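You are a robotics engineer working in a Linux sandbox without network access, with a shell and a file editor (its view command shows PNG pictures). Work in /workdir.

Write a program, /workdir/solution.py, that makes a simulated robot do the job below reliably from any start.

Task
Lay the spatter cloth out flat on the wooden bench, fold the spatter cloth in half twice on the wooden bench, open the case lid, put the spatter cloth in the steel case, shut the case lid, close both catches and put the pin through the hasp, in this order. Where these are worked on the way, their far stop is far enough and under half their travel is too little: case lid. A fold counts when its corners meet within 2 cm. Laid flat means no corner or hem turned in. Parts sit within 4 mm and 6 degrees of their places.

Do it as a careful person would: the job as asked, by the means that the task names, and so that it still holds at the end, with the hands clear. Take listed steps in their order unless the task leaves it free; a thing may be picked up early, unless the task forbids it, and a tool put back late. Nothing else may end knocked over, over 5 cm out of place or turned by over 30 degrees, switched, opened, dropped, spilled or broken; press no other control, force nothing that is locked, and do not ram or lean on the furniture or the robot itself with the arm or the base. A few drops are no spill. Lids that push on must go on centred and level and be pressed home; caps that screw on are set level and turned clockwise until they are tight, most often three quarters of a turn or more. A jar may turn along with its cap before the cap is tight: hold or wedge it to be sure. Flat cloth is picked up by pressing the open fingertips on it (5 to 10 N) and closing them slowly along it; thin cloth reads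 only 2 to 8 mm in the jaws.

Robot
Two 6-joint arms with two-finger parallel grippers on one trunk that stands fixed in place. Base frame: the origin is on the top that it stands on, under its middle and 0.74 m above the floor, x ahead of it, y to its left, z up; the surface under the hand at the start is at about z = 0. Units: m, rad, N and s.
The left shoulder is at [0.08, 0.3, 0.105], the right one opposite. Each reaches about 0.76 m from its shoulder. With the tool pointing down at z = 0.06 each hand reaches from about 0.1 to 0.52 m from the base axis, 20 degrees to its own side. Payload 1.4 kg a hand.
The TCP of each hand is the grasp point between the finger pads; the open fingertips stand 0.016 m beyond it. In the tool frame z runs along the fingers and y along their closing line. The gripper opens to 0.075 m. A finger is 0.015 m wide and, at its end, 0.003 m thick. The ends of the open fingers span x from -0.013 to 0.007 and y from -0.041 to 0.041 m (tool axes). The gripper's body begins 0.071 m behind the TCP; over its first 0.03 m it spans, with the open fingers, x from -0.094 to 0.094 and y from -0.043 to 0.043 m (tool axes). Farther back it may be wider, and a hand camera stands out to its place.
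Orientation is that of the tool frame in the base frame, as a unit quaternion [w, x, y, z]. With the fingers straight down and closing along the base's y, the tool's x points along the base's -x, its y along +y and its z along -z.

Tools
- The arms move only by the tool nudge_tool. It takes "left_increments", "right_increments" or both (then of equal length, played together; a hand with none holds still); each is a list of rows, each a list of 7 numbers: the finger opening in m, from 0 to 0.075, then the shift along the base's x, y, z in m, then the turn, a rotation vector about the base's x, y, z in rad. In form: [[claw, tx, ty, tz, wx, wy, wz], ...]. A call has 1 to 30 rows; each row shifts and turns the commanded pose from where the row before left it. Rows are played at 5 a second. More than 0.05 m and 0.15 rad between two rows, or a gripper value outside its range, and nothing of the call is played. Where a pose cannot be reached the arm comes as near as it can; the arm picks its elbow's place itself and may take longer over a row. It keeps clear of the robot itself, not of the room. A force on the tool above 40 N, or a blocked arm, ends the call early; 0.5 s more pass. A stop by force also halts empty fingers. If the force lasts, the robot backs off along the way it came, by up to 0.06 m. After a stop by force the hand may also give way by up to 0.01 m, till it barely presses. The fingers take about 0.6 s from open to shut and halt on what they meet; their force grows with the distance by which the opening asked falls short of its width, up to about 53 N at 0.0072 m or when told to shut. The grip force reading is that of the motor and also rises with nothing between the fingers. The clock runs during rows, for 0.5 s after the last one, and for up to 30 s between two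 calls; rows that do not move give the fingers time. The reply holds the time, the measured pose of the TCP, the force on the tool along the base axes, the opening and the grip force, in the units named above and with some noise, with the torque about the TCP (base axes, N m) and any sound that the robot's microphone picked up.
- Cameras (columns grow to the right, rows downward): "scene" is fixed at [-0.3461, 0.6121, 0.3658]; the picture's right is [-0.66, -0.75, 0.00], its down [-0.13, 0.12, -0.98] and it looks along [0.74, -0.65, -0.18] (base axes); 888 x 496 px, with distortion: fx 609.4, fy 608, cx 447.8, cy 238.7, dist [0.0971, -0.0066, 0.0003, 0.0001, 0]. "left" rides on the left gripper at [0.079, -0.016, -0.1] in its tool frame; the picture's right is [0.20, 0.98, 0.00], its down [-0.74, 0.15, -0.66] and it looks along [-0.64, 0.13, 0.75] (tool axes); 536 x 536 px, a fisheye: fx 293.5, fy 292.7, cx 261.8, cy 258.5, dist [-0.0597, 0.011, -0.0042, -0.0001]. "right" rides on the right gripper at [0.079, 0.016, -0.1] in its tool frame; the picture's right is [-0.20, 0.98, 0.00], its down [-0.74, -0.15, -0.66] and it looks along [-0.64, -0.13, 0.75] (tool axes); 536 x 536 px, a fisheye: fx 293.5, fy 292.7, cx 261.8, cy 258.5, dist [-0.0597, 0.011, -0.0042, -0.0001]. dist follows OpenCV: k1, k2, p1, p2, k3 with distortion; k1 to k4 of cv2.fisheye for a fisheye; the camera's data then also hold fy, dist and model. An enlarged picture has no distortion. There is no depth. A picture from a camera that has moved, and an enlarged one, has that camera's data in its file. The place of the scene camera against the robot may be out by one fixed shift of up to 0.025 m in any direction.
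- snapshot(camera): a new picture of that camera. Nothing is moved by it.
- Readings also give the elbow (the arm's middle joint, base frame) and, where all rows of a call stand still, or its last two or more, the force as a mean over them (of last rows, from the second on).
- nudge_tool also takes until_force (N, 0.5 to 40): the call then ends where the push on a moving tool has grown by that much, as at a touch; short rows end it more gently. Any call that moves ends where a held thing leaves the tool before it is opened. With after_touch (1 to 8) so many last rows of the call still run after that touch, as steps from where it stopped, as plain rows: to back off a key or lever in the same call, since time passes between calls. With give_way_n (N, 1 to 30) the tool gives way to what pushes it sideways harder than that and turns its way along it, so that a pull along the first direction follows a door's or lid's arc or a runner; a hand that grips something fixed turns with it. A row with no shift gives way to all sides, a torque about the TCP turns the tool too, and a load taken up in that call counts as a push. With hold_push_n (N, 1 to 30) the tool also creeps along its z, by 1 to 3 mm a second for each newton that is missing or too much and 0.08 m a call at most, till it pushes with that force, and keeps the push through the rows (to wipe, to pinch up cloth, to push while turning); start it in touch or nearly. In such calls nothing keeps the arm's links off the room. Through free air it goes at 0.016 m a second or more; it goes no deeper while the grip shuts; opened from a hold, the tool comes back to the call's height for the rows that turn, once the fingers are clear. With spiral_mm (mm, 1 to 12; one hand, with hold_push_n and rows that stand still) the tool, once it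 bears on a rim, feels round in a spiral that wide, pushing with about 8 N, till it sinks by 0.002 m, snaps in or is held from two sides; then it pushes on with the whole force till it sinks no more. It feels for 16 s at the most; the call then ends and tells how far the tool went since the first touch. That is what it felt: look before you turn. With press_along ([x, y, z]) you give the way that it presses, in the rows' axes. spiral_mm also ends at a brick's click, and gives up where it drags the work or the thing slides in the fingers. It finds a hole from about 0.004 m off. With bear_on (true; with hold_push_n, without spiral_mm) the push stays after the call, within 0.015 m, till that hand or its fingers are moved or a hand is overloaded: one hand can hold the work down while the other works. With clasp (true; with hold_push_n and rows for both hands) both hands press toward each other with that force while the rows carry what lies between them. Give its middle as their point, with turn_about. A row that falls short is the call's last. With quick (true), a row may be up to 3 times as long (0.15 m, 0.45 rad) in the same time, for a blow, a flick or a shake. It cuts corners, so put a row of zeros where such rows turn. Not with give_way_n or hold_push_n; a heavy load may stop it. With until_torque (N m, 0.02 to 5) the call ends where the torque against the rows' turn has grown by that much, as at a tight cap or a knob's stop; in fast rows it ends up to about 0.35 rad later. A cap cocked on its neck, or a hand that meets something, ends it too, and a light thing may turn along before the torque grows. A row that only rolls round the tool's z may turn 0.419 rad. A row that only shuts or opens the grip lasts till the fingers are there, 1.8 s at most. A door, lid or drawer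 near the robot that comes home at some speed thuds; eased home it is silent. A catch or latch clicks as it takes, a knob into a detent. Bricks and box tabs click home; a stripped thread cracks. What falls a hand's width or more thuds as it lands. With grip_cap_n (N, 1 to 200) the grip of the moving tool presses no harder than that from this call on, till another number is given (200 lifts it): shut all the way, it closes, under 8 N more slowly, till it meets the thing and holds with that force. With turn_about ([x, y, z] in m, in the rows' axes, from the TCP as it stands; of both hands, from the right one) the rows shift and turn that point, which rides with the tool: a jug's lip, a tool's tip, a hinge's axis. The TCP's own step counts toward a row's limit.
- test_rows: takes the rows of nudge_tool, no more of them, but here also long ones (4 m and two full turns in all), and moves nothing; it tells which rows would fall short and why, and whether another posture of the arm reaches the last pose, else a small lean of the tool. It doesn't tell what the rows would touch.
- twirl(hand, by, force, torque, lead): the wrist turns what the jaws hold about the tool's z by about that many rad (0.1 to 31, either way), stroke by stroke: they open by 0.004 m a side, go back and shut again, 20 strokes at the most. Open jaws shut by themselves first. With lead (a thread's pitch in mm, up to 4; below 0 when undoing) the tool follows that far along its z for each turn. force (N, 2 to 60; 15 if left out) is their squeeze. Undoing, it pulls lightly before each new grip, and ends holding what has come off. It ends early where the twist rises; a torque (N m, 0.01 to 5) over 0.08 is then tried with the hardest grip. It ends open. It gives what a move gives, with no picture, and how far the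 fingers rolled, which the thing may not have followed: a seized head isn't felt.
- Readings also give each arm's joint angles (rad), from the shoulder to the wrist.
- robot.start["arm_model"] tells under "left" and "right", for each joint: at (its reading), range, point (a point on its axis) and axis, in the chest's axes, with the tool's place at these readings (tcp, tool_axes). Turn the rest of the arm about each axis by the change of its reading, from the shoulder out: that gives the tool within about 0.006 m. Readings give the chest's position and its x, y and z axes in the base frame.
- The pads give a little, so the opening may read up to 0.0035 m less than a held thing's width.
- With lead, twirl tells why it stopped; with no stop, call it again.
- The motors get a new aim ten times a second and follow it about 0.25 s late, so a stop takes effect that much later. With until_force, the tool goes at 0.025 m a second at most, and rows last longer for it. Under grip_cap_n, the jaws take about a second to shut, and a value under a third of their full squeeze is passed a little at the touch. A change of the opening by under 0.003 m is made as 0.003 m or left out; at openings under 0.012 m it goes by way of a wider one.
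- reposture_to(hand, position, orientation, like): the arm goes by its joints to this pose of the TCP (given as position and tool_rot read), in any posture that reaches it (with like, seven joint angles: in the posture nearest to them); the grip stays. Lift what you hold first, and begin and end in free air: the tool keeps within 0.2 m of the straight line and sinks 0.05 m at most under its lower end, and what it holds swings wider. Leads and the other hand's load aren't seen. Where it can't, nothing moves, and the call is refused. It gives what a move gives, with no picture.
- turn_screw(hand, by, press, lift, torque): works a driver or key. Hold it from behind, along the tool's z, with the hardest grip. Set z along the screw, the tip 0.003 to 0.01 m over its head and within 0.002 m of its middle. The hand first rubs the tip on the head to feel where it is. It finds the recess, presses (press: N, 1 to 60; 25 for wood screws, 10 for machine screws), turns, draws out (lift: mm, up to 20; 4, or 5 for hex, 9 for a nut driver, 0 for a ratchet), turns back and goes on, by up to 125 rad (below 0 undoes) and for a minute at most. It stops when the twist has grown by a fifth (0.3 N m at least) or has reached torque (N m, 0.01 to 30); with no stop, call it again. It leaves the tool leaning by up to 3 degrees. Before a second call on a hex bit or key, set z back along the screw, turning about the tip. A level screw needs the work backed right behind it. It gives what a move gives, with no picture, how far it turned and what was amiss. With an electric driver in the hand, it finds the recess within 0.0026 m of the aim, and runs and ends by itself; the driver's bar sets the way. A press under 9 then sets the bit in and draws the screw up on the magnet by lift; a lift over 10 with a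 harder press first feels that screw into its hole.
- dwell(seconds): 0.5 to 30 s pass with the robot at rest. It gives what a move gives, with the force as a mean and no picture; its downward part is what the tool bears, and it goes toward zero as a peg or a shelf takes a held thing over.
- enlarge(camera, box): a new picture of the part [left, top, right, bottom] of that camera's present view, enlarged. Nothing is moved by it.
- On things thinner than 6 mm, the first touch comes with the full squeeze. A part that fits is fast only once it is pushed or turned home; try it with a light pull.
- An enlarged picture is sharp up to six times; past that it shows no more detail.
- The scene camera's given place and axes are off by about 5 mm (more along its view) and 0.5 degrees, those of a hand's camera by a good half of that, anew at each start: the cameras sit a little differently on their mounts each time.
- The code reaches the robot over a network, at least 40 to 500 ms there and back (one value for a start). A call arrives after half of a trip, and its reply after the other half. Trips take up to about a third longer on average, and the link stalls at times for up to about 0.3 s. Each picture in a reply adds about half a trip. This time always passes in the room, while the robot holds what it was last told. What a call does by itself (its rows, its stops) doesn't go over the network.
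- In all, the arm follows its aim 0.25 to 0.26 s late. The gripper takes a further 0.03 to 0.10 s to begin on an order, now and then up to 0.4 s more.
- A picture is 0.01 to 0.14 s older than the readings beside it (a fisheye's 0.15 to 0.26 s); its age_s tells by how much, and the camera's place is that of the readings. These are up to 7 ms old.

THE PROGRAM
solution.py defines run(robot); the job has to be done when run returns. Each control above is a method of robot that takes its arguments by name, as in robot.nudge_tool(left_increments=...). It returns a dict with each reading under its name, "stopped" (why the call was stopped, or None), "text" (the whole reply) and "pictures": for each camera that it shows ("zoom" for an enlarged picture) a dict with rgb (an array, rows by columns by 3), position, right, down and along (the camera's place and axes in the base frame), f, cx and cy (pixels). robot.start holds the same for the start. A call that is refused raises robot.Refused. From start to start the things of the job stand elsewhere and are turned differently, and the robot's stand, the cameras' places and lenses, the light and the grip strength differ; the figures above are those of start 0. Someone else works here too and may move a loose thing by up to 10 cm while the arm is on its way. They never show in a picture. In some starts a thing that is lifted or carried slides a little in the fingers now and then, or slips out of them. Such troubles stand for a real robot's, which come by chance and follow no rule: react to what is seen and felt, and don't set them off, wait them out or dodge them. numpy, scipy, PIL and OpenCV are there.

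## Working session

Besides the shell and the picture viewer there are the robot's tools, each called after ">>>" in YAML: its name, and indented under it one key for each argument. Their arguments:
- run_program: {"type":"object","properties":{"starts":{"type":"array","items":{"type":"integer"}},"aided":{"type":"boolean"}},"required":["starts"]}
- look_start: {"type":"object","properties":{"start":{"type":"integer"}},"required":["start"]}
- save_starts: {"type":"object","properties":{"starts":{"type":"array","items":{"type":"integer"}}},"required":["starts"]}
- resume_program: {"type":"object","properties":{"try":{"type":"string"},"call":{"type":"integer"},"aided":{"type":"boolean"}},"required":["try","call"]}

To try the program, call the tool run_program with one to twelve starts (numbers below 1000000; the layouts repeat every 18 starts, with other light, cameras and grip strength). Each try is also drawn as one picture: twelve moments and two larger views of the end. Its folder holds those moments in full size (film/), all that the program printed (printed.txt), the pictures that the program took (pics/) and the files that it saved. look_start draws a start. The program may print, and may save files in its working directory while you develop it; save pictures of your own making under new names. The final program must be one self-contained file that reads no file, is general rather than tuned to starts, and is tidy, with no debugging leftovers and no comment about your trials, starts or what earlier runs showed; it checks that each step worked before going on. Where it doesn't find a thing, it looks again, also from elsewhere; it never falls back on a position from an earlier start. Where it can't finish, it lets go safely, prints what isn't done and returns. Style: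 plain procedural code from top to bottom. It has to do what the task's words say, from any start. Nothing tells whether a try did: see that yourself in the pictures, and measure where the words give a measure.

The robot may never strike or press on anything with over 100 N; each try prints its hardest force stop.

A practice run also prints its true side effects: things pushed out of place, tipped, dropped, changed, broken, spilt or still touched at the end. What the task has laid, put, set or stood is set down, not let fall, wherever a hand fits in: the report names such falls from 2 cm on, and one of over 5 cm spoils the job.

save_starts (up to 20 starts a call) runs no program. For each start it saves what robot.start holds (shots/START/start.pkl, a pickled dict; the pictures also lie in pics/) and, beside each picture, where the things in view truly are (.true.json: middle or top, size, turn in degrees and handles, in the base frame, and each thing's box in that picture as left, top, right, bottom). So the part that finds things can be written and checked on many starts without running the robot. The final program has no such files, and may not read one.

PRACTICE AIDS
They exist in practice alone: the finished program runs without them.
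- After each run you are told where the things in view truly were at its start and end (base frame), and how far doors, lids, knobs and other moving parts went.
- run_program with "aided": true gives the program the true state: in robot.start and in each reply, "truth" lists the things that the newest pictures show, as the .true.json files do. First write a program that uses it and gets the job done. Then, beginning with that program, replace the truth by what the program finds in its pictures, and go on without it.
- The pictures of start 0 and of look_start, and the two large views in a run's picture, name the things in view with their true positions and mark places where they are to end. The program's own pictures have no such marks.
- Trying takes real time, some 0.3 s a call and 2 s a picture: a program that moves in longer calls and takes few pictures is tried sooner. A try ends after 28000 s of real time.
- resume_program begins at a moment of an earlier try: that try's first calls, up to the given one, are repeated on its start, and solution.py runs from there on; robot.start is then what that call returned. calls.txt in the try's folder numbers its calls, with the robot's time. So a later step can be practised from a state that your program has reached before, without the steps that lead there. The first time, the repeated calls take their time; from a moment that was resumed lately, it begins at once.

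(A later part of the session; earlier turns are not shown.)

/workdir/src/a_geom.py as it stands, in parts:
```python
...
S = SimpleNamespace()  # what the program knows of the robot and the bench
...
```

>>> run_program:
  starts: [108,112,115,116,118,0,4,7,10,8,12,17]
  aided: true

```text
start 108: the program ran to its end; ended at 520 s after 274 calls; force stops 0; side effects: spatter cloth is still touched; picture: runs/033_start108/film.png
truly, at the start (base frame, m): spatter cloth middle [0.361, -0.178, 0.016], its own corners [[0.397, -0.097, 0.001], [0.461, -0.24, 0.001], [0.394, -0.152, 0.048], [0.254, -0.112, 0.001]], 30% lying open; wooden bench top [0.295, 0.2, 0.0], turned 90.0 degrees; case lid middle [0.37, 0.088, 0.054], turned to -0.0 degrees (shut 0.0, open 102.0); steel case top [0.37, 0.095, 0.004], turned 0.0 degrees; locking pin middle [0.114, 0.11, 0.008], turned 70.0 degrees; bracket rib middle [0.435, 0.34, 0.041], turned -90.0 degrees; clamp nut middle [0.345, 0.332, 0.022], turned -90.0 degrees; clamp strap middle [0.375, 0.39, 0.025], turned -90.0 degrees; clamp nut middle [0.27, 0.332, 0.022], turned -90.0 degrees; clamp strap middle [0.375, 0.446, 0.025], turned -90.0 degrees; box leaflet middle [0.589, -0.31, 0.133], turned -90.0 degrees; heel pin middle [0.26, 0.39, 0.025], turned -90.0 degrees; stop pin middle [0.2, 0.334, 0.035], turned -90.0 degrees; heel pin middle [0.26, 0.446, 0.025], turned -90.0 degrees; tee weld sample middle [0.295, -0.465, 0.022], turned -90.0 degrees; steel case middle [0.356, 0.083, 0.025], turned 0.0 degrees
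truly, at the end (base frame, m): spatter cloth middle [0.296, -0.231, 0.005], its own corners [[0.184, -0.071, 0.001], [0.417, -0.079, 0.001], [0.425, -0.387, 0.001], [0.161, -0.374, 0.001]], 84% lying open; wooden bench top [0.295, 0.2, 0.0], turned 90.0 degrees; case lid middle [0.37, 0.088, 0.054], turned to -0.0 degrees (shut 0.0, open 102.0); locking pin middle [0.114, 0.11, 0.008], turned 70.0 degrees; near case catch middle [0.3, -0.053, 0.03], turned to 50.0 degrees (shut 0.0, open 50.0); tee weld sample middle [0.295, -0.465, 0.022], turned -90.0 degrees; butt weld sample middle [0.21, -0.439, 0.018], turned -90.0 degrees; far case catch middle [0.44, -0.053, 0.03], turned to 50.0 degrees (shut 0.0, open 50.0); lap weld sample middle [0.21, -0.502, 0.018], turned -90.0 degrees; steel case middle [0.356, 0.083, 0.025], turned 0.0 degrees; pipe weld sample middle [0.21, -0.568, 0.022], turned -90.0 degrees; box leaflet middle [0.589, -0.31, 0.133], turned -90.0 degrees; clamp nut middle [0.27, 0.332, 0.022], turned -90.0 degrees; clamp nut middle [0.345, 0.332, 0.022], turned -90.0 degrees; stop pin middle [0.2, 0.334, 0.035], turned -90.0 degrees
truly, parts that move: case lid turns from 0 (shut) to 102 (open) degrees: -0 at the start, -0 to -0 on the way, -0 at the end; near case catch turns from 0 (shut) to 50 (open) degrees: 50 at the start, 50 to 50 on the way, 50 at the end; far case catch turns from 0 (shut) to 50 (open) degrees: 50 at the start, 50 to 50 on the way, 50 at the end
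 > LIMIT and not getattr(D, 'over', 0): D.over = 1; raise RuntimeError('time')
                                                                           ^^^^^^^^^^^^^^^^^^^^^^^^^^
RuntimeError: time

start 112: the program ran to its end; ended at 522 s after 257 calls; force stops 0; side effects: spatter cloth is still touched; picture: runs/033_start112/film.png
truly, at the start (base frame, m): spatter cloth middle [0.399, -0.202, 0.018], its own corners [[0.433, -0.127, 0.005], [0.494, -0.268, 0.001], [0.456, -0.222, 0.032], [0.278, -0.161, 0.001]], 29% lying open; wooden bench top [0.345, 0.2, 0.0], turned 90.0 degrees; case lid middle [0.42, 0.088, 0.054], turned to -0.0 degrees (shut 0.0, open 102.0); steel case top [0.42, 0.095, 0.004], turned 0.0 degrees; locking pin middle [0.189, 0.137, 0.008], turned 63.0 degrees; clamp nut middle [0.395, 0.332, 0.022], turned -90.0 degrees; bracket rib middle [0.485, 0.34, 0.041], turned -90.0 degrees; clamp nut middle [0.32, 0.332, 0.022], turned -90.0 degrees; clamp strap middle [0.425, 0.39, 0.025], turned -90.0 degrees; heel pin middle [0.31, 0.39, 0.025], turned -90.0 degrees; stop pin middle [0.25, 0.334, 0.035], turned -90.0 degrees; clamp strap middle [0.425, 0.446, 0.025], turned -90.0 degrees; stop pin middle [0.25, 0.39, 0.035], turned -90.0 degrees; heel pin middle [0.31, 0.446, 0.025], turned -90.0 degrees; tee weld sample middle [0.345, -0.465, 0.022], turned -90.0 degrees; butt weld sample middle [0.26, -0.439, 0.018], turned -90.0 degrees
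truly, at the end (base frame, m): spatter cloth middle [0.251, -0.23, 0.03], its own corners [[0.355, -0.142, 0.001], [0.345, -0.196, 0.056], [0.319, -0.316, 0.006], [0.317, -0.313, 0.004]], 36% lying open; wooden bench top [0.345, 0.2, 0.0], turned 90.0 degrees; case lid middle [0.42, 0.088, 0.054], turned to -0.0 degrees (shut 0.0, open 102.0); locking pin middle [0.189, 0.137, 0.008], turned 63.0 degrees; stop pin middle [0.25, 0.334, 0.035], turned -90.0 degrees; stop pin middle [0.25, 0.39, 0.035], turned -90.0 degrees; clamp nut middle [0.32, 0.332, 0.022], turned -90.0 degrees; heel pin middle [0.31, 0.39, 0.025], turned -90.0 degrees; near case catch middle [0.35, -0.053, 0.03], turned to 50.0 degrees (shut 0.0, open 50.0); stop pin middle [0.25, 0.446, 0.035], turned -90.0 degrees; butt weld sample middle [0.26, -0.439, 0.018], turned -90.0 degrees; clamp nut middle [0.395, 0.332, 0.022], turned -90.0 degrees; heel pin middle [0.31, 0.446, 0.025], turned -90.0 degrees; tee weld sample middle [0.345, -0.465, 0.022], turned -90.0 degrees; clamp strap middle [0.425, 0.39, 0.025], turned -90.0 degrees; lap weld sample middle [0.26, -0.502, 0.018], turned -90.0 degrees
truly, parts that move: case lid turns from 0 (shut) to 102 (open) degrees: -0 at the start, -0 to -0 on the way, -0 at the end; near case catch turns from 0 (shut) to 50 (open) degrees: 50 at the start, 50 to 50 on the way, 50 at the end; far case catch turns from 0 (shut) to 50 (open) degrees: 50 at the start, 50 to 50 on the way, 50 at the end
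 > LIMIT and not getattr(D, 'over', 0): D.over = 1; raise RuntimeError('time')
                                                                           ^^^^^^^^^^^^^^^^^^^^^^^^^^
RuntimeError: time

start 115: the program ran to its end; ended at 521 s after 295 calls; force stops 0; side effects: spatter cloth is still touched; picture: runs/033_start115/film.png
truly, at the start (base frame, m): spatter cloth middle [0.381, -0.283, 0.021], its own corners [[0.446, -0.232, 0.002], [0.417, -0.383, 0.001], [0.398, -0.347, 0.066], [0.313, -0.163, 0.004]], 28% lying open; wooden bench top [0.345, 0.15, 0.0], turned 90.0 degrees; case lid middle [0.42, 0.038, 0.054], turned to -0.0 degrees (shut 0.0, open 102.0); steel case top [0.42, 0.045, 0.004], turned 0.0 degrees; locking pin middle [0.248, 0.154, 0.008], turned 152.0 degrees; clamp nut middle [0.395, 0.282, 0.022], turned -90.0 degrees; clamp strap middle [0.425, 0.34, 0.025], turned -90.0 degrees; bracket rib middle [0.485, 0.29, 0.041], turned -90.0 degrees; clamp nut middle [0.32, 0.282, 0.022], turned -90.0 degrees; heel pin middle [0.31, 0.34, 0.025], turned -90.0 degrees; clamp strap middle [0.425, 0.396, 0.025], turned -90.0 degrees; heel pin middle [0.31, 0.396, 0.025], turned -90.0 degrees; stop pin middle [0.25, 0.284, 0.035], turned -90.0 degrees; stop pin middle [0.25, 0.34, 0.035], turned -90.0 degrees; stop pin middle [0.25, 0.396, 0.035], turned -90.0 degrees; near case catch middle [0.35, -0.103, 0.03], turned to 50.0 degrees (shut 0.0, open 50.0)
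truly, at the end (base frame, m): spatter cloth middle [0.294, -0.275, 0.104], its own corners [[0.295, -0.119, 0.041], [0.325, -0.125, 0.058], [0.307, -0.419, 0.024], [0.294, -0.424, 0.025]], 13% lying open; case lid middle [0.42, 0.038, 0.054], turned to -0.0 degrees (shut 0.0, open 102.0); locking pin middle [0.248, 0.154, 0.008], turned 152.0 degrees; near case catch middle [0.35, -0.103, 0.03], turned to 50.0 degrees (shut 0.0, open 50.0); butt weld sample middle [0.26, -0.489, 0.018], turned -90.0 degrees; tee weld sample middle [0.345, -0.515, 0.022], turned -90.0 degrees; lap weld sample middle [0.26, -0.552, 0.018], turned -90.0 degrees; corner weld sample middle [0.345, -0.595, 0.022], turned -90.0 degrees; far case catch middle [0.49, -0.103, 0.03], turned to 50.0 degrees (shut 0.0, open 50.0); steel case middle [0.406, 0.033, 0.025], turned 0.0 degrees; box leaflet middle [0.639, -0.36, 0.133], turned -90.0 degrees
truly, parts that move: case lid turns from 0 (shut) to 102 (open) degrees: -0 at the start, -0 to -0 on the way, -0 at the end; near case catch turns from 0 (shut) to 50 (open) degrees: 50 at the start, 50 to 50 on the way, 50 at the end; far case catch turns from 0 (shut) to 50 (open) degrees: 50 at the start, 50 to 50 on the way, 50 at the end
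 > LIMIT and not getattr(D, 'over', 0): D.over = 1; raise RuntimeError('time')
                                                                           ^^^^^^^^^^^^^^^^^^^^^^^^^^
RuntimeError: time

start 116: the program ran to its end; ended at 524 s after 299 calls; force stops 0; side effects: spatter cloth is still touched; picture: runs/033_start116/film.png
truly, at the start (base frame, m): spatter cloth middle [0.272, -0.174, 0.015], its own corners [[0.309, -0.096, 0.001], [0.373, -0.231, 0.002], [0.261, -0.129, 0.036], [0.171, -0.112, 0.001]], 30% lying open; wooden bench top [0.245, 0.25, 0.0], turned 90.0 degrees; case lid middle [0.32, 0.138, 0.054], turned to -0.0 degrees (shut 0.0, open 102.0); steel case top [0.32, 0.145, 0.004], turned 0.0 degrees; locking pin middle [0.156, 0.009, 0.008], turned -34.0 degrees; bracket rib middle [0.385, 0.39, 0.041], turned -90.0 degrees; box leaflet middle [0.539, -0.26, 0.133], turned -90.0 degrees; clamp nut middle [0.295, 0.382, 0.022], turned -90.0 degrees; clamp strap middle [0.325, 0.44, 0.025], turned -90.0 degrees; steel case middle [0.306, 0.133, 0.025], turned 0.0 degrees; clamp nut middle [0.22, 0.382, 0.022], turned -90.0 degrees; tee weld sample middle [0.245, -0.415, 0.022], turned -90.0 degrees; clamp strap middle [0.325, 0.496, 0.025], turned -90.0 degrees; heel pin middle [0.21, 0.44, 0.025], turned -90.0 degrees; corner weld sample middle [0.245, -0.495, 0.022], turned -90.0 degrees; heel pin middle [0.21, 0.496, 0.025], turned -90.0 degrees
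truly, at the end (base frame, m): spatter cloth middle [0.442, -0.181, 0.189], its own corners [[0.471, -0.022, 0.07], [0.45, -0.055, 0.297], [0.423, -0.323, 0.305], [0.46, -0.323, 0.046]], 17% lying open; wooden bench top [0.245, 0.25, 0.0], turned 90.0 degrees; case lid middle [0.32, 0.138, 0.054], turned to -0.0 degrees (shut 0.0, open 102.0); locking pin middle [0.156, 0.009, 0.008], turned -34.0 degrees; box leaflet middle [0.539, -0.26, 0.133], turned -90.0 degrees; far case catch middle [0.39, -0.003, 0.03], turned to 50.0 degrees (shut 0.0, open 50.0); near case catch middle [0.25, -0.003, 0.03], turned to 49.8 degrees (shut 0.0, open 50.0); tee weld sample middle [0.245, -0.415, 0.022], turned -90.0 degrees; steel case middle [0.306, 0.134, 0.025], turned 0.0 degrees; corner weld sample middle [0.245, -0.495, 0.022], turned -90.0 degrees; butt weld sample middle [0.16, -0.389, 0.018], turned -90.0 degrees; lap weld sample middle [0.16, -0.452, 0.018], turned -90.0 degrees; pipe weld sample middle [0.16, -0.518, 0.022], turned -90.0 degrees
truly, parts that move: case lid turns from 0 (shut) to 102 (open) degrees: -0 at the start, -0 to -0 on the way, -0 at the end; near case catch turns from 0 (shut) to 50 (open) degrees: 50 at the start, 49.8 to 50 on the way, 49.8 at the end; far case catch turns from 0 (shut) to 50 (open) degrees: 50 at the start, 50 to 50 on the way, 50 at the end
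 > LIMIT and not getattr(D, 'over', 0): D.over = 1; raise RuntimeError('time')
                                                                           ^^^^^^^^^^^^^^^^^^^^^^^^^^
RuntimeError: time

start 118: the program ran to its end; ended at 615 s after 338 calls; force stops 0; side effects: none; picture: runs/033_start118/film.png
truly, at the start (base frame, m): spatter cloth middle [0.332, -0.211, 0.019], its own corners [[0.383, -0.148, 0.001], [0.397, -0.301, 0.001], [0.374, -0.216, 0.053], [0.266, -0.121, 0.001]], 27% lying open; wooden bench top [0.345, 0.2, 0.0], turned 90.0 degrees; case lid middle [0.42, 0.088, 0.054], turned to -0.0 degrees (shut 0.0, open 102.0); steel case top [0.42, 0.095, 0.004], turned 0.0 degrees; clamp nut middle [0.395, 0.332, 0.022], turned -90.0 degrees; bracket rib middle [0.485, 0.34, 0.041], turned -90.0 degrees; clamp nut middle [0.32, 0.332, 0.022], turned -90.0 degrees; clamp strap middle [0.425, 0.39, 0.025], turned -90.0 degrees; heel pin middle [0.31, 0.39, 0.025], turned -90.0 degrees; stop pin middle [0.25, 0.334, 0.035], turned -90.0 degrees; clamp strap middle [0.425, 0.446, 0.025], turned -90.0 degrees; stop pin middle [0.25, 0.39, 0.035], turned -90.0 degrees; heel pin middle [0.31, 0.446, 0.025], turned -90.0 degrees; tee weld sample middle [0.345, -0.465, 0.022], turned -90.0 degrees; butt weld sample middle [0.26, -0.439, 0.018], turned -90.0 degrees; stop pin middle [0.25, 0.446, 0.035], turned -90.0 degrees
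truly, at the end (base frame, m): spatter cloth middle [0.354, -0.324, 0.006], its own corners [[0.426, -0.251, 0.018], [0.432, -0.274, 0.001], [0.424, -0.263, 0.014], [0.428, -0.257, 0.016]], 26% lying open; wooden bench top [0.345, 0.2, 0.0], turned 90.0 degrees; case lid middle [0.42, 0.239, 0.168], turned to 102.0 degrees (shut 0.0, open 102.0); steel case top [0.42, 0.095, 0.004], turned 0.0 degrees; locking pin middle [0.121, 0.057, 0.008], turned 117.0 degrees; stop pin middle [0.25, 0.39, 0.035], turned -90.0 degrees; stop pin middle [0.25, 0.334, 0.035], turned -90.0 degrees; stop pin middle [0.25, 0.446, 0.035], turned -90.0 degrees; heel pin middle [0.31, 0.39, 0.025], turned -90.0 degrees; heel pin middle [0.31, 0.446, 0.025], turned -90.0 degrees; clamp nut middle [0.32, 0.332, 0.022], turned -90.0 degrees; butt weld sample middle [0.26, -0.439, 0.018], turned -90.0 degrees; clamp nut middle [0.395, 0.332, 0.022], turned -90.0 degrees; clamp strap middle [0.425, 0.39, 0.025], turned -90.0 degrees; clamp strap middle [0.425, 0.446, 0.025], turned -90.0 degrees; tee weld sample middle [0.345, -0.465, 0.022], turned -90.0 degrees
truly, parts that move: case lid turns from 0 (shut) to 102 (open) degrees: -0 at the start, -0 to 102 on the way, 102 at the end; near case catch turns from 0 (shut) to 50 (open) degrees: 50 at the start, 50 to 50 on the way, 50 at the end; far case catch turns from 0 (shut) to 50 (open) degrees: 50 at the start, 50 to 50 on the way, 50 at the end
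e 2087, in main
    open_lid(); stow()
                ~~~~^^
  File "solution.py", line 1590, in stow
    raise Failed("the cloth is not in the case")
<run_path>.Failed: the cloth is not in the case

start 0: the program ran to its end; ended at 425 s after 226 calls; force stops 0; side effects: none; picture: runs/033_start0/film.png
truly, at the start (base frame, m): spatter cloth middle [0.361, -0.178, 0.016], its own corners [[0.397, -0.097, 0.001], [0.461, -0.24, 0.001], [0.394, -0.152, 0.048], [0.254, -0.112, 0.001]], 30% lying open; wooden bench top [0.295, 0.2, 0.0], turned 90.0 degrees; case lid middle [0.37, 0.088, 0.054], turned to -0.0 degrees (shut 0.0, open 102.0); steel case top [0.37, 0.095, 0.004], turned 0.0 degrees; locking pin middle [0.114, 0.11, 0.008], turned 70.0 degrees; bracket rib middle [0.435, 0.34, 0.041], turned -90.0 degrees; clamp nut middle [0.345, 0.332, 0.022], turned -90.0 degrees; clamp strap middle [0.375, 0.39, 0.025], turned -90.0 degrees; clamp nut middle [0.27, 0.332, 0.022], turned -90.0 degrees; clamp strap middle [0.375, 0.446, 0.025], turned -90.0 degrees; box leaflet middle [0.589, -0.31, 0.133], turned -90.0 degrees; heel pin middle [0.26, 0.39, 0.025], turned -90.0 degrees; stop pin middle [0.2, 0.334, 0.035], turned -90.0 degrees; heel pin middle [0.26, 0.446, 0.025], turned -90.0 degrees; tee weld sample middle [0.295, -0.465, 0.022], turned -90.0 degrees; steel case middle [0.356, 0.083, 0.025], turned 0.0 degrees
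truly, at the end (base frame, m): spatter cloth middle [0.319, -0.322, 0.007], its own corners [[0.417, -0.246, 0.001], [0.419, -0.349, 0.005], [0.36, -0.266, 0.001], [0.386, -0.268, 0.001]], 32% lying open; case lid middle [0.37, 0.088, 0.054], turned to -0.0 degrees (shut 0.0, open 102.0); locking pin middle [0.114, 0.11, 0.008], turned 70.0 degrees; stop pin middle [0.2, 0.334, 0.035], turned -90.0 degrees; clamp nut middle [0.27, 0.332, 0.022], turned -90.0 degrees; heel pin middle [0.26, 0.39, 0.025], turned -90.0 degrees; stop pin middle [0.2, 0.39, 0.035], turned -90.0 degrees; clamp nut middle [0.345, 0.332, 0.022], turned -90.0 degrees; heel pin middle [0.26, 0.446, 0.025], turned -90.0 degrees; stop pin middle [0.2, 0.446, 0.035], turned -90.0 degrees; clamp strap middle [0.375, 0.39, 0.025], turned -90.0 degrees; bracket rib middle [0.435, 0.34, 0.041], turned -90.0 degrees; clamp strap middle [0.375, 0.446, 0.025], turned -90.0 degrees; butt weld sample middle [0.21, -0.439, 0.018], turned -90.0 degrees; tee weld sample middle [0.295, -0.465, 0.022], turned -90.0 degrees; near case catch middle [0.3, -0.053, 0.03], turned to 50.0 degrees (shut 0.0, open 50.0)
truly, parts that move: case lid turns from 0 (shut) to 102 (open) degrees: -0 at the start, -0 to -0 on the way, -0 at the end; near case catch turns from 0 (shut) to 50 (open) degrees: 50 at the start, 50 to 50 on the way, 50 at the end; far case catch turns from 0 (shut) to 50 (open) degrees: 50 at the start, 50 to 50 on the way, 50 at the end
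~~^^
  File "solution.py", line 2074, in lay_flat
    if getattr(D, 'strip', 0): raise RuntimeError('no unfold')
                               ^^^^^^^^^^^^^^^^^^^^^^^^^^^^^^^
RuntimeError: no unfold

start 4: the program ran to its end; ended at 471 s after 260 calls; force stops 0; side effects: none; picture: runs/033_start4/film.png
truly, at the start (base frame, m): spatter cloth middle [0.399, -0.202, 0.018], its own corners [[0.433, -0.127, 0.005], [0.494, -0.268, 0.001], [0.456, -0.222, 0.032], [0.278, -0.161, 0.001]], 29% lying open; wooden bench top [0.345, 0.2, 0.0], turned 90.0 degrees; case lid middle [0.42, 0.088, 0.054], turned to -0.0 degrees (shut 0.0, open 102.0); locking pin middle [0.189, 0.137, 0.008], turned 63.0 degrees; clamp nut middle [0.395, 0.332, 0.022], turned -90.0 degrees; bracket rib middle [0.485, 0.34, 0.041], turned -90.0 degrees; clamp nut middle [0.32, 0.332, 0.022], turned -90.0 degrees; clamp strap middle [0.425, 0.39, 0.025], turned -90.0 degrees; heel pin middle [0.31, 0.39, 0.025], turned -90.0 degrees; stop pin middle [0.25, 0.334, 0.035], turned -90.0 degrees; clamp strap middle [0.425, 0.446, 0.025], turned -90.0 degrees; stop pin middle [0.25, 0.39, 0.035], turned -90.0 degrees; heel pin middle [0.31, 0.446, 0.025], turned -90.0 degrees; tee weld sample middle [0.345, -0.465, 0.022], turned -90.0 degrees; butt weld sample middle [0.26, -0.439, 0.018], turned -90.0 degrees; stop pin middle [0.25, 0.446, 0.035], turned -90.0 degrees
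truly, at the end (base frame, m): spatter cloth middle [0.412, 0.094, 0.011], its own corners [[0.453, 0.187, 0.007], [0.481, 0.156, 0.01], [0.495, 0.162, 0.005], [0.461, 0.187, 0.005]], 27% lying open; wooden bench top [0.345, 0.2, 0.0], turned 90.0 degrees; case lid middle [0.42, 0.239, 0.168], turned to 102.0 degrees (shut 0.0, open 102.0); steel case top [0.42, 0.095, 0.004], turned 0.0 degrees; locking pin middle [0.189, 0.137, 0.008], turned 63.0 degrees; stop pin middle [0.25, 0.334, 0.035], turned -90.0 degrees; near case catch middle [0.35, -0.053, 0.03], turned to 50.0 degrees (shut 0.0, open 50.0); far case catch middle [0.49, -0.053, 0.03], turned to 50.0 degrees (shut 0.0, open 50.0); steel case middle [0.406, 0.084, 0.025], turned 0.0 degrees; clamp nut middle [0.32, 0.332, 0.022], turned -90.0 degrees; clamp nut middle [0.395, 0.332, 0.022], turned -90.0 degrees; clamp strap middle [0.425, 0.39, 0.025], turned -90.0 degrees; clamp strap middle [0.425, 0.446, 0.025], turned -90.0 degrees; bracket rib middle [0.485, 0.34, 0.041], turned -90.0 degrees; box leaflet middle [0.639, -0.31, 0.133], turned -90.0 degrees
truly, parts that move: case lid turns from 0 (shut) to 102 (open) degrees: -0 at the start, -0 to 102 on the way, 102 at the end; near case catch turns from 0 (shut) to 50 (open) degrees: 50 at the start, 50 to 50 on the way, 50 at the end; far case catch turns from 0 (shut) to 50 (open) degrees: 50 at the start, 50 to 50 on the way, 50 at the end

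start 7: the program ran to its end; ended at 522 s after 272 calls; force stops 0; side effects: spatter cloth is still touched; picture: runs/033_start7/film.png
truly, at the start (base frame, m): spatter cloth middle [0.381, -0.283, 0.021], its own corners [[0.446, -0.232, 0.002], [0.417, -0.383, 0.001], [0.398, -0.347, 0.066], [0.313, -0.163, 0.004]], 28% lying open; wooden bench top [0.345, 0.15, 0.0], turned 90.0 degrees; case lid middle [0.42, 0.038, 0.054], turned to -0.0 degrees (shut 0.0, open 102.0); steel case top [0.42, 0.045, 0.004], turned 0.0 degrees; locking pin middle [0.248, 0.154, 0.008], turned 152.0 degrees; clamp nut middle [0.395, 0.282, 0.022], turned -90.0 degrees; clamp strap middle [0.425, 0.34, 0.025], turned -90.0 degrees; bracket rib middle [0.485, 0.29, 0.041], turned -90.0 degrees; clamp nut middle [0.32, 0.282, 0.022], turned -90.0 degrees; heel pin middle [0.31, 0.34, 0.025], turned -90.0 degrees; clamp strap middle [0.425, 0.396, 0.025], turned -90.0 degrees; heel pin middle [0.31, 0.396, 0.025], turned -90.0 degrees; stop pin middle [0.25, 0.284, 0.035], turned -90.0 degrees; stop pin middle [0.25, 0.34, 0.035], turned -90.0 degrees; stop pin middle [0.25, 0.396, 0.035], turned -90.0 degrees; near case catch middle [0.35, -0.103, 0.03], turned to 50.0 degrees (shut 0.0, open 50.0)
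truly, at the end (base frame, m): spatter cloth middle [0.292, -0.284, 0.027], its own corners [[0.188, -0.13, 0.001], [0.378, -0.13, 0.001], [0.392, -0.434, 0.001], [0.192, -0.436, 0.001]], 67% lying open; wooden bench top [0.345, 0.15, 0.0], turned 90.0 degrees; case lid middle [0.42, 0.038, 0.054], turned to -0.0 degrees (shut 0.0, open 102.0); locking pin middle [0.248, 0.154, 0.008], turned 152.0 degrees; near case catch middle [0.35, -0.103, 0.03], turned to 50.0 degrees (shut 0.0, open 50.0); butt weld sample middle [0.26, -0.489, 0.018], turned -90.0 degrees; tee weld sample middle [0.345, -0.515, 0.022], turned -90.0 degrees; lap weld sample middle [0.26, -0.552, 0.018], turned -90.0 degrees; far case catch middle [0.49, -0.103, 0.03], turned to 50.0 degrees (shut 0.0, open 50.0); corner weld sample middle [0.345, -0.595, 0.022], turned -90.0 degrees; pipe weld sample middle [0.26, -0.618, 0.022], turned -90.0 degrees; steel case middle [0.406, 0.033, 0.025], turned 0.0 degrees; box leaflet middle [0.639, -0.36, 0.133], turned -90.0 degrees; clamp nut middle [0.32, 0.282, 0.022], turned -90.0 degrees; stop pin middle [0.25, 0.284, 0.035], turned -90.0 degrees; clamp nut middle [0.395, 0.282, 0.022], turned -90.0 degrees
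truly, parts that move: case lid turns from 0 (shut) to 102 (open) degrees: -0 at the start, -0 to -0 on the way, -0 at the end; near case catch turns from 0 (shut) to 50 (open) degrees: 50 at the start, 50 to 50 on the way, 50 at the end; far case catch turns from 0 (shut) to 50 (open) degrees: 50 at the start, 50 to 50 on the way, 50 at the end
 > LIMIT and not getattr(D, 'over', 0): D.over = 1; raise RuntimeError('time')
                                                                           ^^^^^^^^^^^^^^^^^^^^^^^^^^
RuntimeError: time

start 10: the program ran to its end; ended at 385 s after 206 calls; force stops 0; side effects: none; picture: runs/033_start10/film.png
truly, at the start (base frame, m): spatter cloth middle [0.332, -0.211, 0.019], its own corners [[0.383, -0.148, 0.001], [0.397, -0.301, 0.001], [0.374, -0.216, 0.053], [0.266, -0.121, 0.001]], 27% lying open; wooden bench top [0.345, 0.2, 0.0], turned 90.0 degrees; case lid middle [0.42, 0.088, 0.054], turned to -0.0 degrees (shut 0.0, open 102.0); steel case top [0.42, 0.095, 0.004], turned 0.0 degrees; clamp nut middle [0.395, 0.332, 0.022], turned -90.0 degrees; bracket rib middle [0.485, 0.34, 0.041], turned -90.0 degrees; clamp nut middle [0.32, 0.332, 0.022], turned -90.0 degrees; clamp strap middle [0.425, 0.39, 0.025], turned -90.0 degrees; heel pin middle [0.31, 0.39, 0.025], turned -90.0 degrees; stop pin middle [0.25, 0.334, 0.035], turned -90.0 degrees; clamp strap middle [0.425, 0.446, 0.025], turned -90.0 degrees; stop pin middle [0.25, 0.39, 0.035], turned -90.0 degrees; heel pin middle [0.31, 0.446, 0.025], turned -90.0 degrees; tee weld sample middle [0.345, -0.465, 0.022], turned -90.0 degrees; butt weld sample middle [0.26, -0.439, 0.018], turned -90.0 degrees; stop pin middle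 [0.25, 0.446, 0.035], turned -90.0 degrees
truly, at the end (base frame, m): spatter cloth middle [0.343, -0.307, 0.006], its own corners [[0.382, -0.193, 0.001], [0.411, -0.235, 0.008], [0.414, -0.254, 0.001], [0.41, -0.242, 0.001]], 29% lying open; wooden bench top [0.345, 0.2, 0.0], turned 90.0 degrees; case lid middle [0.42, 0.088, 0.054], turned to -0.0 degrees (shut 0.0, open 102.0); locking pin middle [0.121, 0.057, 0.008], turned 117.0 degrees; stop pin middle [0.25, 0.334, 0.035], turned -90.0 degrees; stop pin middle [0.25, 0.39, 0.035], turned -90.0 degrees; butt weld sample middle [0.26, -0.439, 0.018], turned -90.0 degrees; clamp nut middle [0.32, 0.332, 0.022], turned -90.0 degrees; heel pin middle [0.31, 0.39, 0.025], turned -90.0 degrees; stop pin middle [0.25, 0.446, 0.035], turned -90.0 degrees; tee weld sample middle [0.345, -0.465, 0.022], turned -90.0 degrees; lap weld sample middle [0.26, -0.502, 0.018], turned -90.0 degrees; heel pin middle [0.31, 0.446, 0.025], turned -90.0 degrees; clamp nut middle [0.395, 0.332, 0.022], turned -90.0 degrees; clamp strap middle [0.425, 0.39, 0.025], turned -90.0 degrees; corner weld sample middle [0.345, -0.545, 0.022], turned -90.0 degrees
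truly, parts that move: case lid turns from 0 (shut) to 102 (open) degrees: -0 at the start, -0 to -0 on the way, -0 at the end; near case catch turns from 0 (shut) to 50 (open) degrees: 50 at the start, 50 to 50 on the way, 50 at the end; far case catch turns from 0 (shut) to 50 (open) degrees: 50 at the start, 50 to 50 on the way, 50 at the end
~~^^
  File "solution.py", line 2074, in lay_flat
    if getattr(D, 'strip', 0): raise RuntimeError('no unfold')
                               ^^^^^^^^^^^^^^^^^^^^^^^^^^^^^^^
RuntimeError: no unfold

start 8: the program ran to its end; ended at 521 s after 288 calls; force stops 0; side effects: spatter cloth is still touched; picture: runs/033_start8/film.png
truly, at the start (base frame, m): spatter cloth middle [0.272, -0.174, 0.015], its own corners [[0.309, -0.096, 0.001], [0.373, -0.231, 0.002], [0.261, -0.129, 0.036], [0.171, -0.112, 0.001]], 30% lying open; wooden bench top [0.245, 0.25, 0.0], turned 90.0 degrees; case lid middle [0.32, 0.138, 0.054], turned to -0.0 degrees (shut 0.0, open 102.0); steel case top [0.32, 0.145, 0.004], turned 0.0 degrees; locking pin middle [0.156, 0.009, 0.008], turned -34.0 degrees; bracket rib middle [0.385, 0.39, 0.041], turned -90.0 degrees; box leaflet middle [0.539, -0.26, 0.133], turned -90.0 degrees; clamp nut middle [0.295, 0.382, 0.022], turned -90.0 degrees; clamp strap middle [0.325, 0.44, 0.025], turned -90.0 degrees; steel case middle [0.306, 0.133, 0.025], turned 0.0 degrees; clamp nut middle [0.22, 0.382, 0.022], turned -90.0 degrees; tee weld sample middle [0.245, -0.415, 0.022], turned -90.0 degrees; clamp strap middle [0.325, 0.496, 0.025], turned -90.0 degrees; heel pin middle [0.21, 0.44, 0.025], turned -90.0 degrees; corner weld sample middle [0.245, -0.495, 0.022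], turned -90.0 degrees; stop pin middle [0.15, 0.384, 0.035], turned -90.0 degrees
truly, at the end (base frame, m): spatter cloth middle [0.314, -0.19, 0.006], its own corners [[0.365, -0.044, 0.014], [0.404, -0.292, 0.002], [0.179, -0.326, 0.001], [0.177, -0.1, 0.001]], 61% lying open; wooden bench top [0.245, 0.25, 0.0], turned 90.0 degrees; case lid middle [0.32, 0.138, 0.054], turned to -0.0 degrees (shut 0.0, open 102.0); locking pin middle [0.156, 0.009, 0.008], turned -34.0 degrees; butt weld sample middle [0.16, -0.389, 0.018], turned -90.0 degrees; tee weld sample middle [0.245, -0.415, 0.022], turned -90.0 degrees; near case catch middle [0.25, -0.003, 0.03], turned to 50.0 degrees (shut 0.0, open 50.0); lap weld sample middle [0.16, -0.452, 0.018], turned -90.0 degrees; corner weld sample middle [0.245, -0.495, 0.022], turned -90.0 degrees; pipe weld sample middle [0.16, -0.518, 0.022], turned -90.0 degrees; far case catch middle [0.39, -0.003, 0.03], turned to 50.0 degrees (shut 0.0, open 50.0); steel case middle [0.306, 0.133, 0.025], turned 0.0 degrees; box leaflet middle [0.539, -0.26, 0.133], turned -90.0 degrees
truly, parts that move: case lid turns from 0 (shut) to 102 (open) degrees: -0 at the start, -0 to -0 on the way, -0 at the end; near case catch turns from 0 (shut) to 50 (open) degrees: 50 at the start, 50 to 50 on the way, 50 at the end; far case catch turns from 0 (shut) to 50 (open) degrees: 50 at the start, 50 to 50 on the way, 50 at the end
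 > LIMIT and not getattr(D, 'over', 0): D.over = 1; raise RuntimeError('time')
                                                                           ^^^^^^^^^^^^^^^^^^^^^^^^^^
RuntimeError: time

start 12: the program ran to its end; ended at 525 s after 238 calls; force stops 0; side effects: none; picture: runs/033_start12/film.png
truly, at the start (base frame, m): spatter cloth middle [0.366, -0.316, 0.015], its own corners [[0.4, -0.227, 0.001], [0.465, -0.373, 0.002], [0.353, -0.283, 0.035], [0.268, -0.251, 0.001]], 31% lying open; wooden bench top [0.345, 0.15, 0.0], turned 90.0 degrees; case lid middle [0.42, 0.038, 0.054], turned to -0.0 degrees (shut 0.0, open 102.0); steel case top [0.42, 0.045, 0.004], turned 0.0 degrees; locking pin middle [0.244, 0.079, 0.008], turned 52.0 degrees; clamp nut middle [0.395, 0.282, 0.022], turned -90.0 degrees; clamp strap middle [0.425, 0.34, 0.025], turned -90.0 degrees; bracket rib middle [0.485, 0.29, 0.041], turned -90.0 degrees; clamp nut middle [0.32, 0.282, 0.022], turned -90.0 degrees; heel pin middle [0.31, 0.34, 0.025], turned -90.0 degrees; clamp strap middle [0.425, 0.396, 0.025], turned -90.0 degrees; heel pin middle [0.31, 0.396, 0.025], turned -90.0 degrees; stop pin middle [0.25, 0.284, 0.035], turned -90.0 degrees; stop pin middle [0.25, 0.34, 0.035], turned -90.0 degrees; stop pin middle [0.25, 0.396, 0.035], turned -90.0 degrees; near case catch middle [0.35, -0.103, 0.03], turned to 50.0 degrees (shut 0.0, open 50.0)
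truly, at the end (base frame, m): spatter cloth middle [0.37, -0.288, 0.003], its own corners [[0.321, -0.142, 0.003], [0.286, -0.134, 0.001], [0.279, -0.44, 0.001], [0.327, -0.437, 0.004]], 56% lying open; wooden bench top [0.345, 0.15, 0.0], turned 90.0 degrees; case lid middle [0.42, 0.038, 0.054], turned to -0.0 degrees (shut 0.0, open 102.0); locking pin middle [0.244, 0.079, 0.008], turned 52.0 degrees; stop pin middle [0.25, 0.34, 0.035], turned -90.0 degrees; stop pin middle [0.25, 0.284, 0.035], turned -90.0 degrees; heel pin middle [0.31, 0.34, 0.025], turned -90.0 degrees; clamp nut middle [0.32, 0.282, 0.022], turned -90.0 degrees; heel pin middle [0.31, 0.396, 0.025], turned -90.0 degrees; clamp nut middle [0.395, 0.282, 0.022], turned -90.0 degrees; clamp strap middle [0.425, 0.34, 0.025], turned -90.0 degrees; clamp strap middle [0.425, 0.396, 0.025], turned -90.0 degrees; near case catch middle [0.35, -0.103, 0.03], turned to 50.0 degrees (shut 0.0, open 50.0); bracket rib middle [0.485, 0.29, 0.041], turned -90.0 degrees; butt weld sample middle [0.26, -0.489, 0.018], turned -90.0 degrees; tee weld sample middle [0.345, -0.515, 0.022], turned -90.0 degrees
truly, parts that move: case lid turns from 0 (shut) to 102 (open) degrees: -0 at the start, -0 to -0 on the way, -0 at the end; near case catch turns from 0 (shut) to 50 (open) degrees: 50 at the start, 50 to 50 on the way, 50 at the end; far case catch turns from 0 (shut) to 50 (open) degrees: 50 at the start, 50 to 50 on the way, 50 at the end
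 > LIMIT and not getattr(D, 'over', 0): D.over = 1; raise RuntimeError('time')
                                                                           ^^^^^^^^^^^^^^^^^^^^^^^^^^
RuntimeError: time

start 17: the program ran to its end; ended at 522 s after 253 calls; force stops 0; side effects: none; picture: runs/033_start17/film.png
truly, at the start (base frame, m): spatter cloth middle [0.3, -0.147, 0.019], its own corners [[0.337, -0.094, 0.001], [0.374, -0.229, 0.001], [0.361, -0.15, 0.062], [0.203, -0.057, 0.001]], 27% lying open; wooden bench top [0.245, 0.3, 0.0], turned 90.0 degrees; case lid middle [0.32, 0.188, 0.054], turned to -0.0 degrees (shut 0.0, open 102.0); steel case top [0.32, 0.195, 0.004], turned 0.0 degrees; locking pin middle [0.078, 0.104, 0.008], turned -110.0 degrees; bracket rib middle [0.385, 0.44, 0.041], turned -90.0 degrees; box leaflet middle [0.539, -0.21, 0.133], turned -90.0 degrees; steel case middle [0.306, 0.183, 0.025], turned 0.0 degrees; clamp nut middle [0.295, 0.432, 0.022], turned -90.0 degrees; tee weld sample middle [0.245, -0.365, 0.022], turned -90.0 degrees; clamp strap middle [0.325, 0.49, 0.025], turned -90.0 degrees; corner weld sample middle [0.245, -0.445, 0.022], turned -90.0 degrees; clamp nut middle [0.22, 0.432, 0.022], turned -90.0 degrees; far case catch middle [0.39, 0.047, 0.03], turned to 50.0 degrees (shut 0.0, open 50.0); butt weld sample middle [0.16, -0.339, 0.018], turned -90.0 degrees; clamp strap middle [0.325, 0.546, 0.025], turned -90.0 degrees
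truly, at the end (base frame, m): spatter cloth middle [0.263, -0.162, 0.008], its own corners [[0.149, -0.228, 0.001], [0.157, 0.001, 0.001], [0.43, -0.125, 0.001], [0.369, -0.245, 0.015]], 61% lying open; case lid middle [0.32, 0.188, 0.054], turned to -0.0 degrees (shut 0.0, open 102.0); locking pin middle [0.078, 0.104, 0.008], turned -110.0 degrees; clamp nut middle [0.295, 0.432, 0.022], turned -90.0 degrees; clamp nut middle [0.22, 0.432, 0.022], turned -90.0 degrees; stop pin middle [0.15, 0.434, 0.035], turned -90.0 degrees; steel case middle [0.306, 0.183, 0.025], turned 0.0 degrees; bracket rib middle [0.385, 0.44, 0.041], turned -90.0 degrees; butt weld sample middle [0.16, -0.339, 0.018], turned -90.0 degrees; heel pin middle [0.21, 0.49, 0.025], turned -90.0 degrees; clamp strap middle [0.325, 0.49, 0.025], turned -90.0 degrees; tee weld sample middle [0.245, -0.365, 0.022], turned -90.0 degrees; stop pin middle [0.15, 0.49, 0.035], turned -90.0 degrees; lap weld sample middle [0.16, -0.402, 0.018], turned -90.0 degrees; heel pin middle [0.21, 0.546, 0.025], turned -90.0 degrees; near case catch middle [0.25, 0.047, 0.03], turned to 50.0 degrees (shut 0.0, open 50.0)
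truly, parts that move: case lid turns from 0 (shut) to 102 (open) degrees: -0 at the start, -0 to -0 on the way, -0 at the end; far case catch turns from 0 (shut) to 50 (open) degrees: 50 at the start, 50 to 50 on the way, 50 at the end; near case catch turns from 0 (shut) to 50 (open) degrees: 50 at the start, 50 to 50 on the way, 50 at the end
 > LIMIT and not getattr(D, 'over', 0): D.over = 1; raise RuntimeError('time')
                                                                           ^^^^^^^^^^^^^^^^^^^^^^^^^^
RuntimeError: time
```

```bash
cd /workdir && cat > dev/sum2.py <<'EOF'
import sys,re,glob
run=int(sys.argv[1])
ss=sys.argv[2:] or [d.split('start')[1] for d in sorted(glob.glob(f'/workdir/runs/{run:03d}_*'))]
R=lambda x:str(eval(re.sub(r'(-?\d+\.\d+(e-?\d+)?)',lambda m:str(round(float(m[1]))),x))).replace(' ','')
for s in ss:
    out=[]
    for l in open(f'/workdir/runs/{run:03d}_start{s}/log.txt'):
        m=re.match(r'\[(\d+) t=(\d+) w=\d+\] (\S.*)',l)
        if not m: continue
        c,t,x=m.groups(); w=x.split()
        if w[0]=='STATE':
            pairs=[int(float(a)) for a in x.split('pairs mm ')[1].strip('[]').split(',')]
            if w[1]=='flat': out.append(f't{t}:{w[2]}')
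            elif w[1]=='fold1': out.append(f'F1{sorted(pairs)[:2]}')
            elif w[1] in('fold2','stowed','packet'): out.append(f'{w[1]}{pairs}'.replace(' ',''))
        elif w[0] in('LAY','SWAP','FAILED'): out.append(w[0][0])
        elif w[0]=='turn': out.append('T')
        elif w[0]=='KIND': out.append(''.join(w[1:]).replace("'",''))
        elif w[0]=='ridge1': out.append('\n    cam'+('out' if eval(w[4])[1]<0 else 'in'))
        elif w[0]=='pinched' and out and 'cam' in ''.join(out[-2:]): out.append(f'{1000*float(w[2]):.1f}')
        elif w[0]=='closed': out.append(f'c{1000*float(w[1]):.1f}')
        elif w[0]=='strip': out.append('\n    strip')
        elif w[0]=='TENT': out.append(f'TENT{w[1]} {R(w[3])}')
    print('==',s,' '.join(out))
EOF
python3 dev/sum2.py 33
```

```text
== 0 {out:0.0,zip:1,upright:0} t28:0.3 T L t215:0.98 
    camin 2.2 2.4 TENT2 [[6,-11,0],[12,-11,0]] F1[16, 31] 
    strip c2.9 c2.6 c2.6 c2.6 TENT1 [29,-16,0] fold2[103,26,38,102,60,88]
== 10 {out:0.0,zip:0,upright:0} t18:0.27 T L t186:0.99 
    camin 2.2 2.2 TENT2 [[7,-1,0],[7,-1,0]] F1[4, 5] 
    strip c3.4 c3.2 TENT1 [-33,8,0] fold2[52,13,56,20,69,10]
== 108 {out:1.0,zip:0,upright:0} t26:0.3 T L t190:0.99 
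    camout 2.3 2.0 TENT2 [[-22,-13,0],[-17,-10,0]] t260:0.63 L t335:0.99 
    camout 2.6 2.3 TENT2 [[-30,-19,0],[-26,-14,0]] t412:0.57 L t493:0.99 
    camout
== 112 {out:1.0,zip:1,upright:0} t28:0.29 T T T L t339:0.98 
    camout 2.3 2.3 TENT2 [[-2,-10,0],[-3,0,0]] F1[7, 9] 
    strip c3.9 c4.6 c4.9 c4.2 TENT1 [0,-23,0]
== 115 {out:0.0,zip:0,upright:1} t19:0.28 T T L t208:0.98 
    camin 2.3 2.3 TENT2 [[7,12,0],[-48,10,0]] t257:0.56 L t328:0.99 
    camin 2.5 2.5 TENT2 [[3,4,0],[-34,-12,0]] t412:0.53 L t487:1 
    camin 2.3 2.3 TENT2 [[5,8,0],[-24,10,0]]
== 116 {out:1.0,zip:1,upright:1} t23:0.3 T L t242:0.83 S t499:0.59 L
== 118 {out:1.0,zip:0,upright:0} t22:0.27 T L t191:0.5 T t225:0.52 L t314:0.99 
    camout 2.1 2.5 TENT2 [[7,-2,0],[-1,8,0]] F1[3, 7] 
    strip c4.2 c3.5 TENT1 [-10,-2,0] fold2[29,7,7,19,13,23] packet[29,7,7,19,13,23] packet[29,7,7,19,13,23] packet[29,7,7,19,13,23] packet[29,7,7,19,13,23]
== 12 {out:1.0,zip:0,upright:1} t29:0.31 T L t301:0.95 S
== 17 {out:0.0,zip:1,upright:1} t26:0.27 T L t261:0.57 T t305:0.53 T t351:0.48
== 4 {out:1.0,zip:0,upright:1} t21:0.29 T L t198:0.99 
    camout 2.5 2.3 TENT2 [[10,-4,0],[6,-2,0]] F1[5, 7] 
    strip c8.0 c3.6 TENT1 [-9,14,0] fold2[41,55,6,26,59,39] packet[41,55,6,26,59,39] c6.9 stowed[42,42,8,16,49,37]
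== 7 {out:1.0,zip:1,upright:1} t25:0.28 T L t194:0.96 
    camout 2.3 2.3 TENT2 [[-2,1,0],[-25,-1,0]] t261:0.58 L t336:1 
    camout 2.3 2.3 TENT2 [[6,9,0],[-38,14,0]] t404:0.58 L t485:1 
    camout 2.3 2.3
== 8 {out:1.0,zip:1,upright:0} t23:0.3 T L t240:0.79 T t270:0.56
```

```bash
cd /workdir && grep -h "take_edge" runs/033_start118/log.txt | head -8 | cut -c1-200; NOT=scene python3 dev/v28.py 7 fold_second,fold2 33:118 33:10 33:4
```

```text
[317 t=575 w=1242] take_edge 37.47 [0.3508,-0.0521,-0.935]
[324 t=588 w=1260] take_edge 31 [0.6079,-0.2403,-0.7568]
[331 t=603 w=1281] take_edge 32.13 [0.6048,-0.1977,-0.7714]
[338 t=615 w=1295] take_edge 28.82 [0.606,-0.2189,-0.7647]
```

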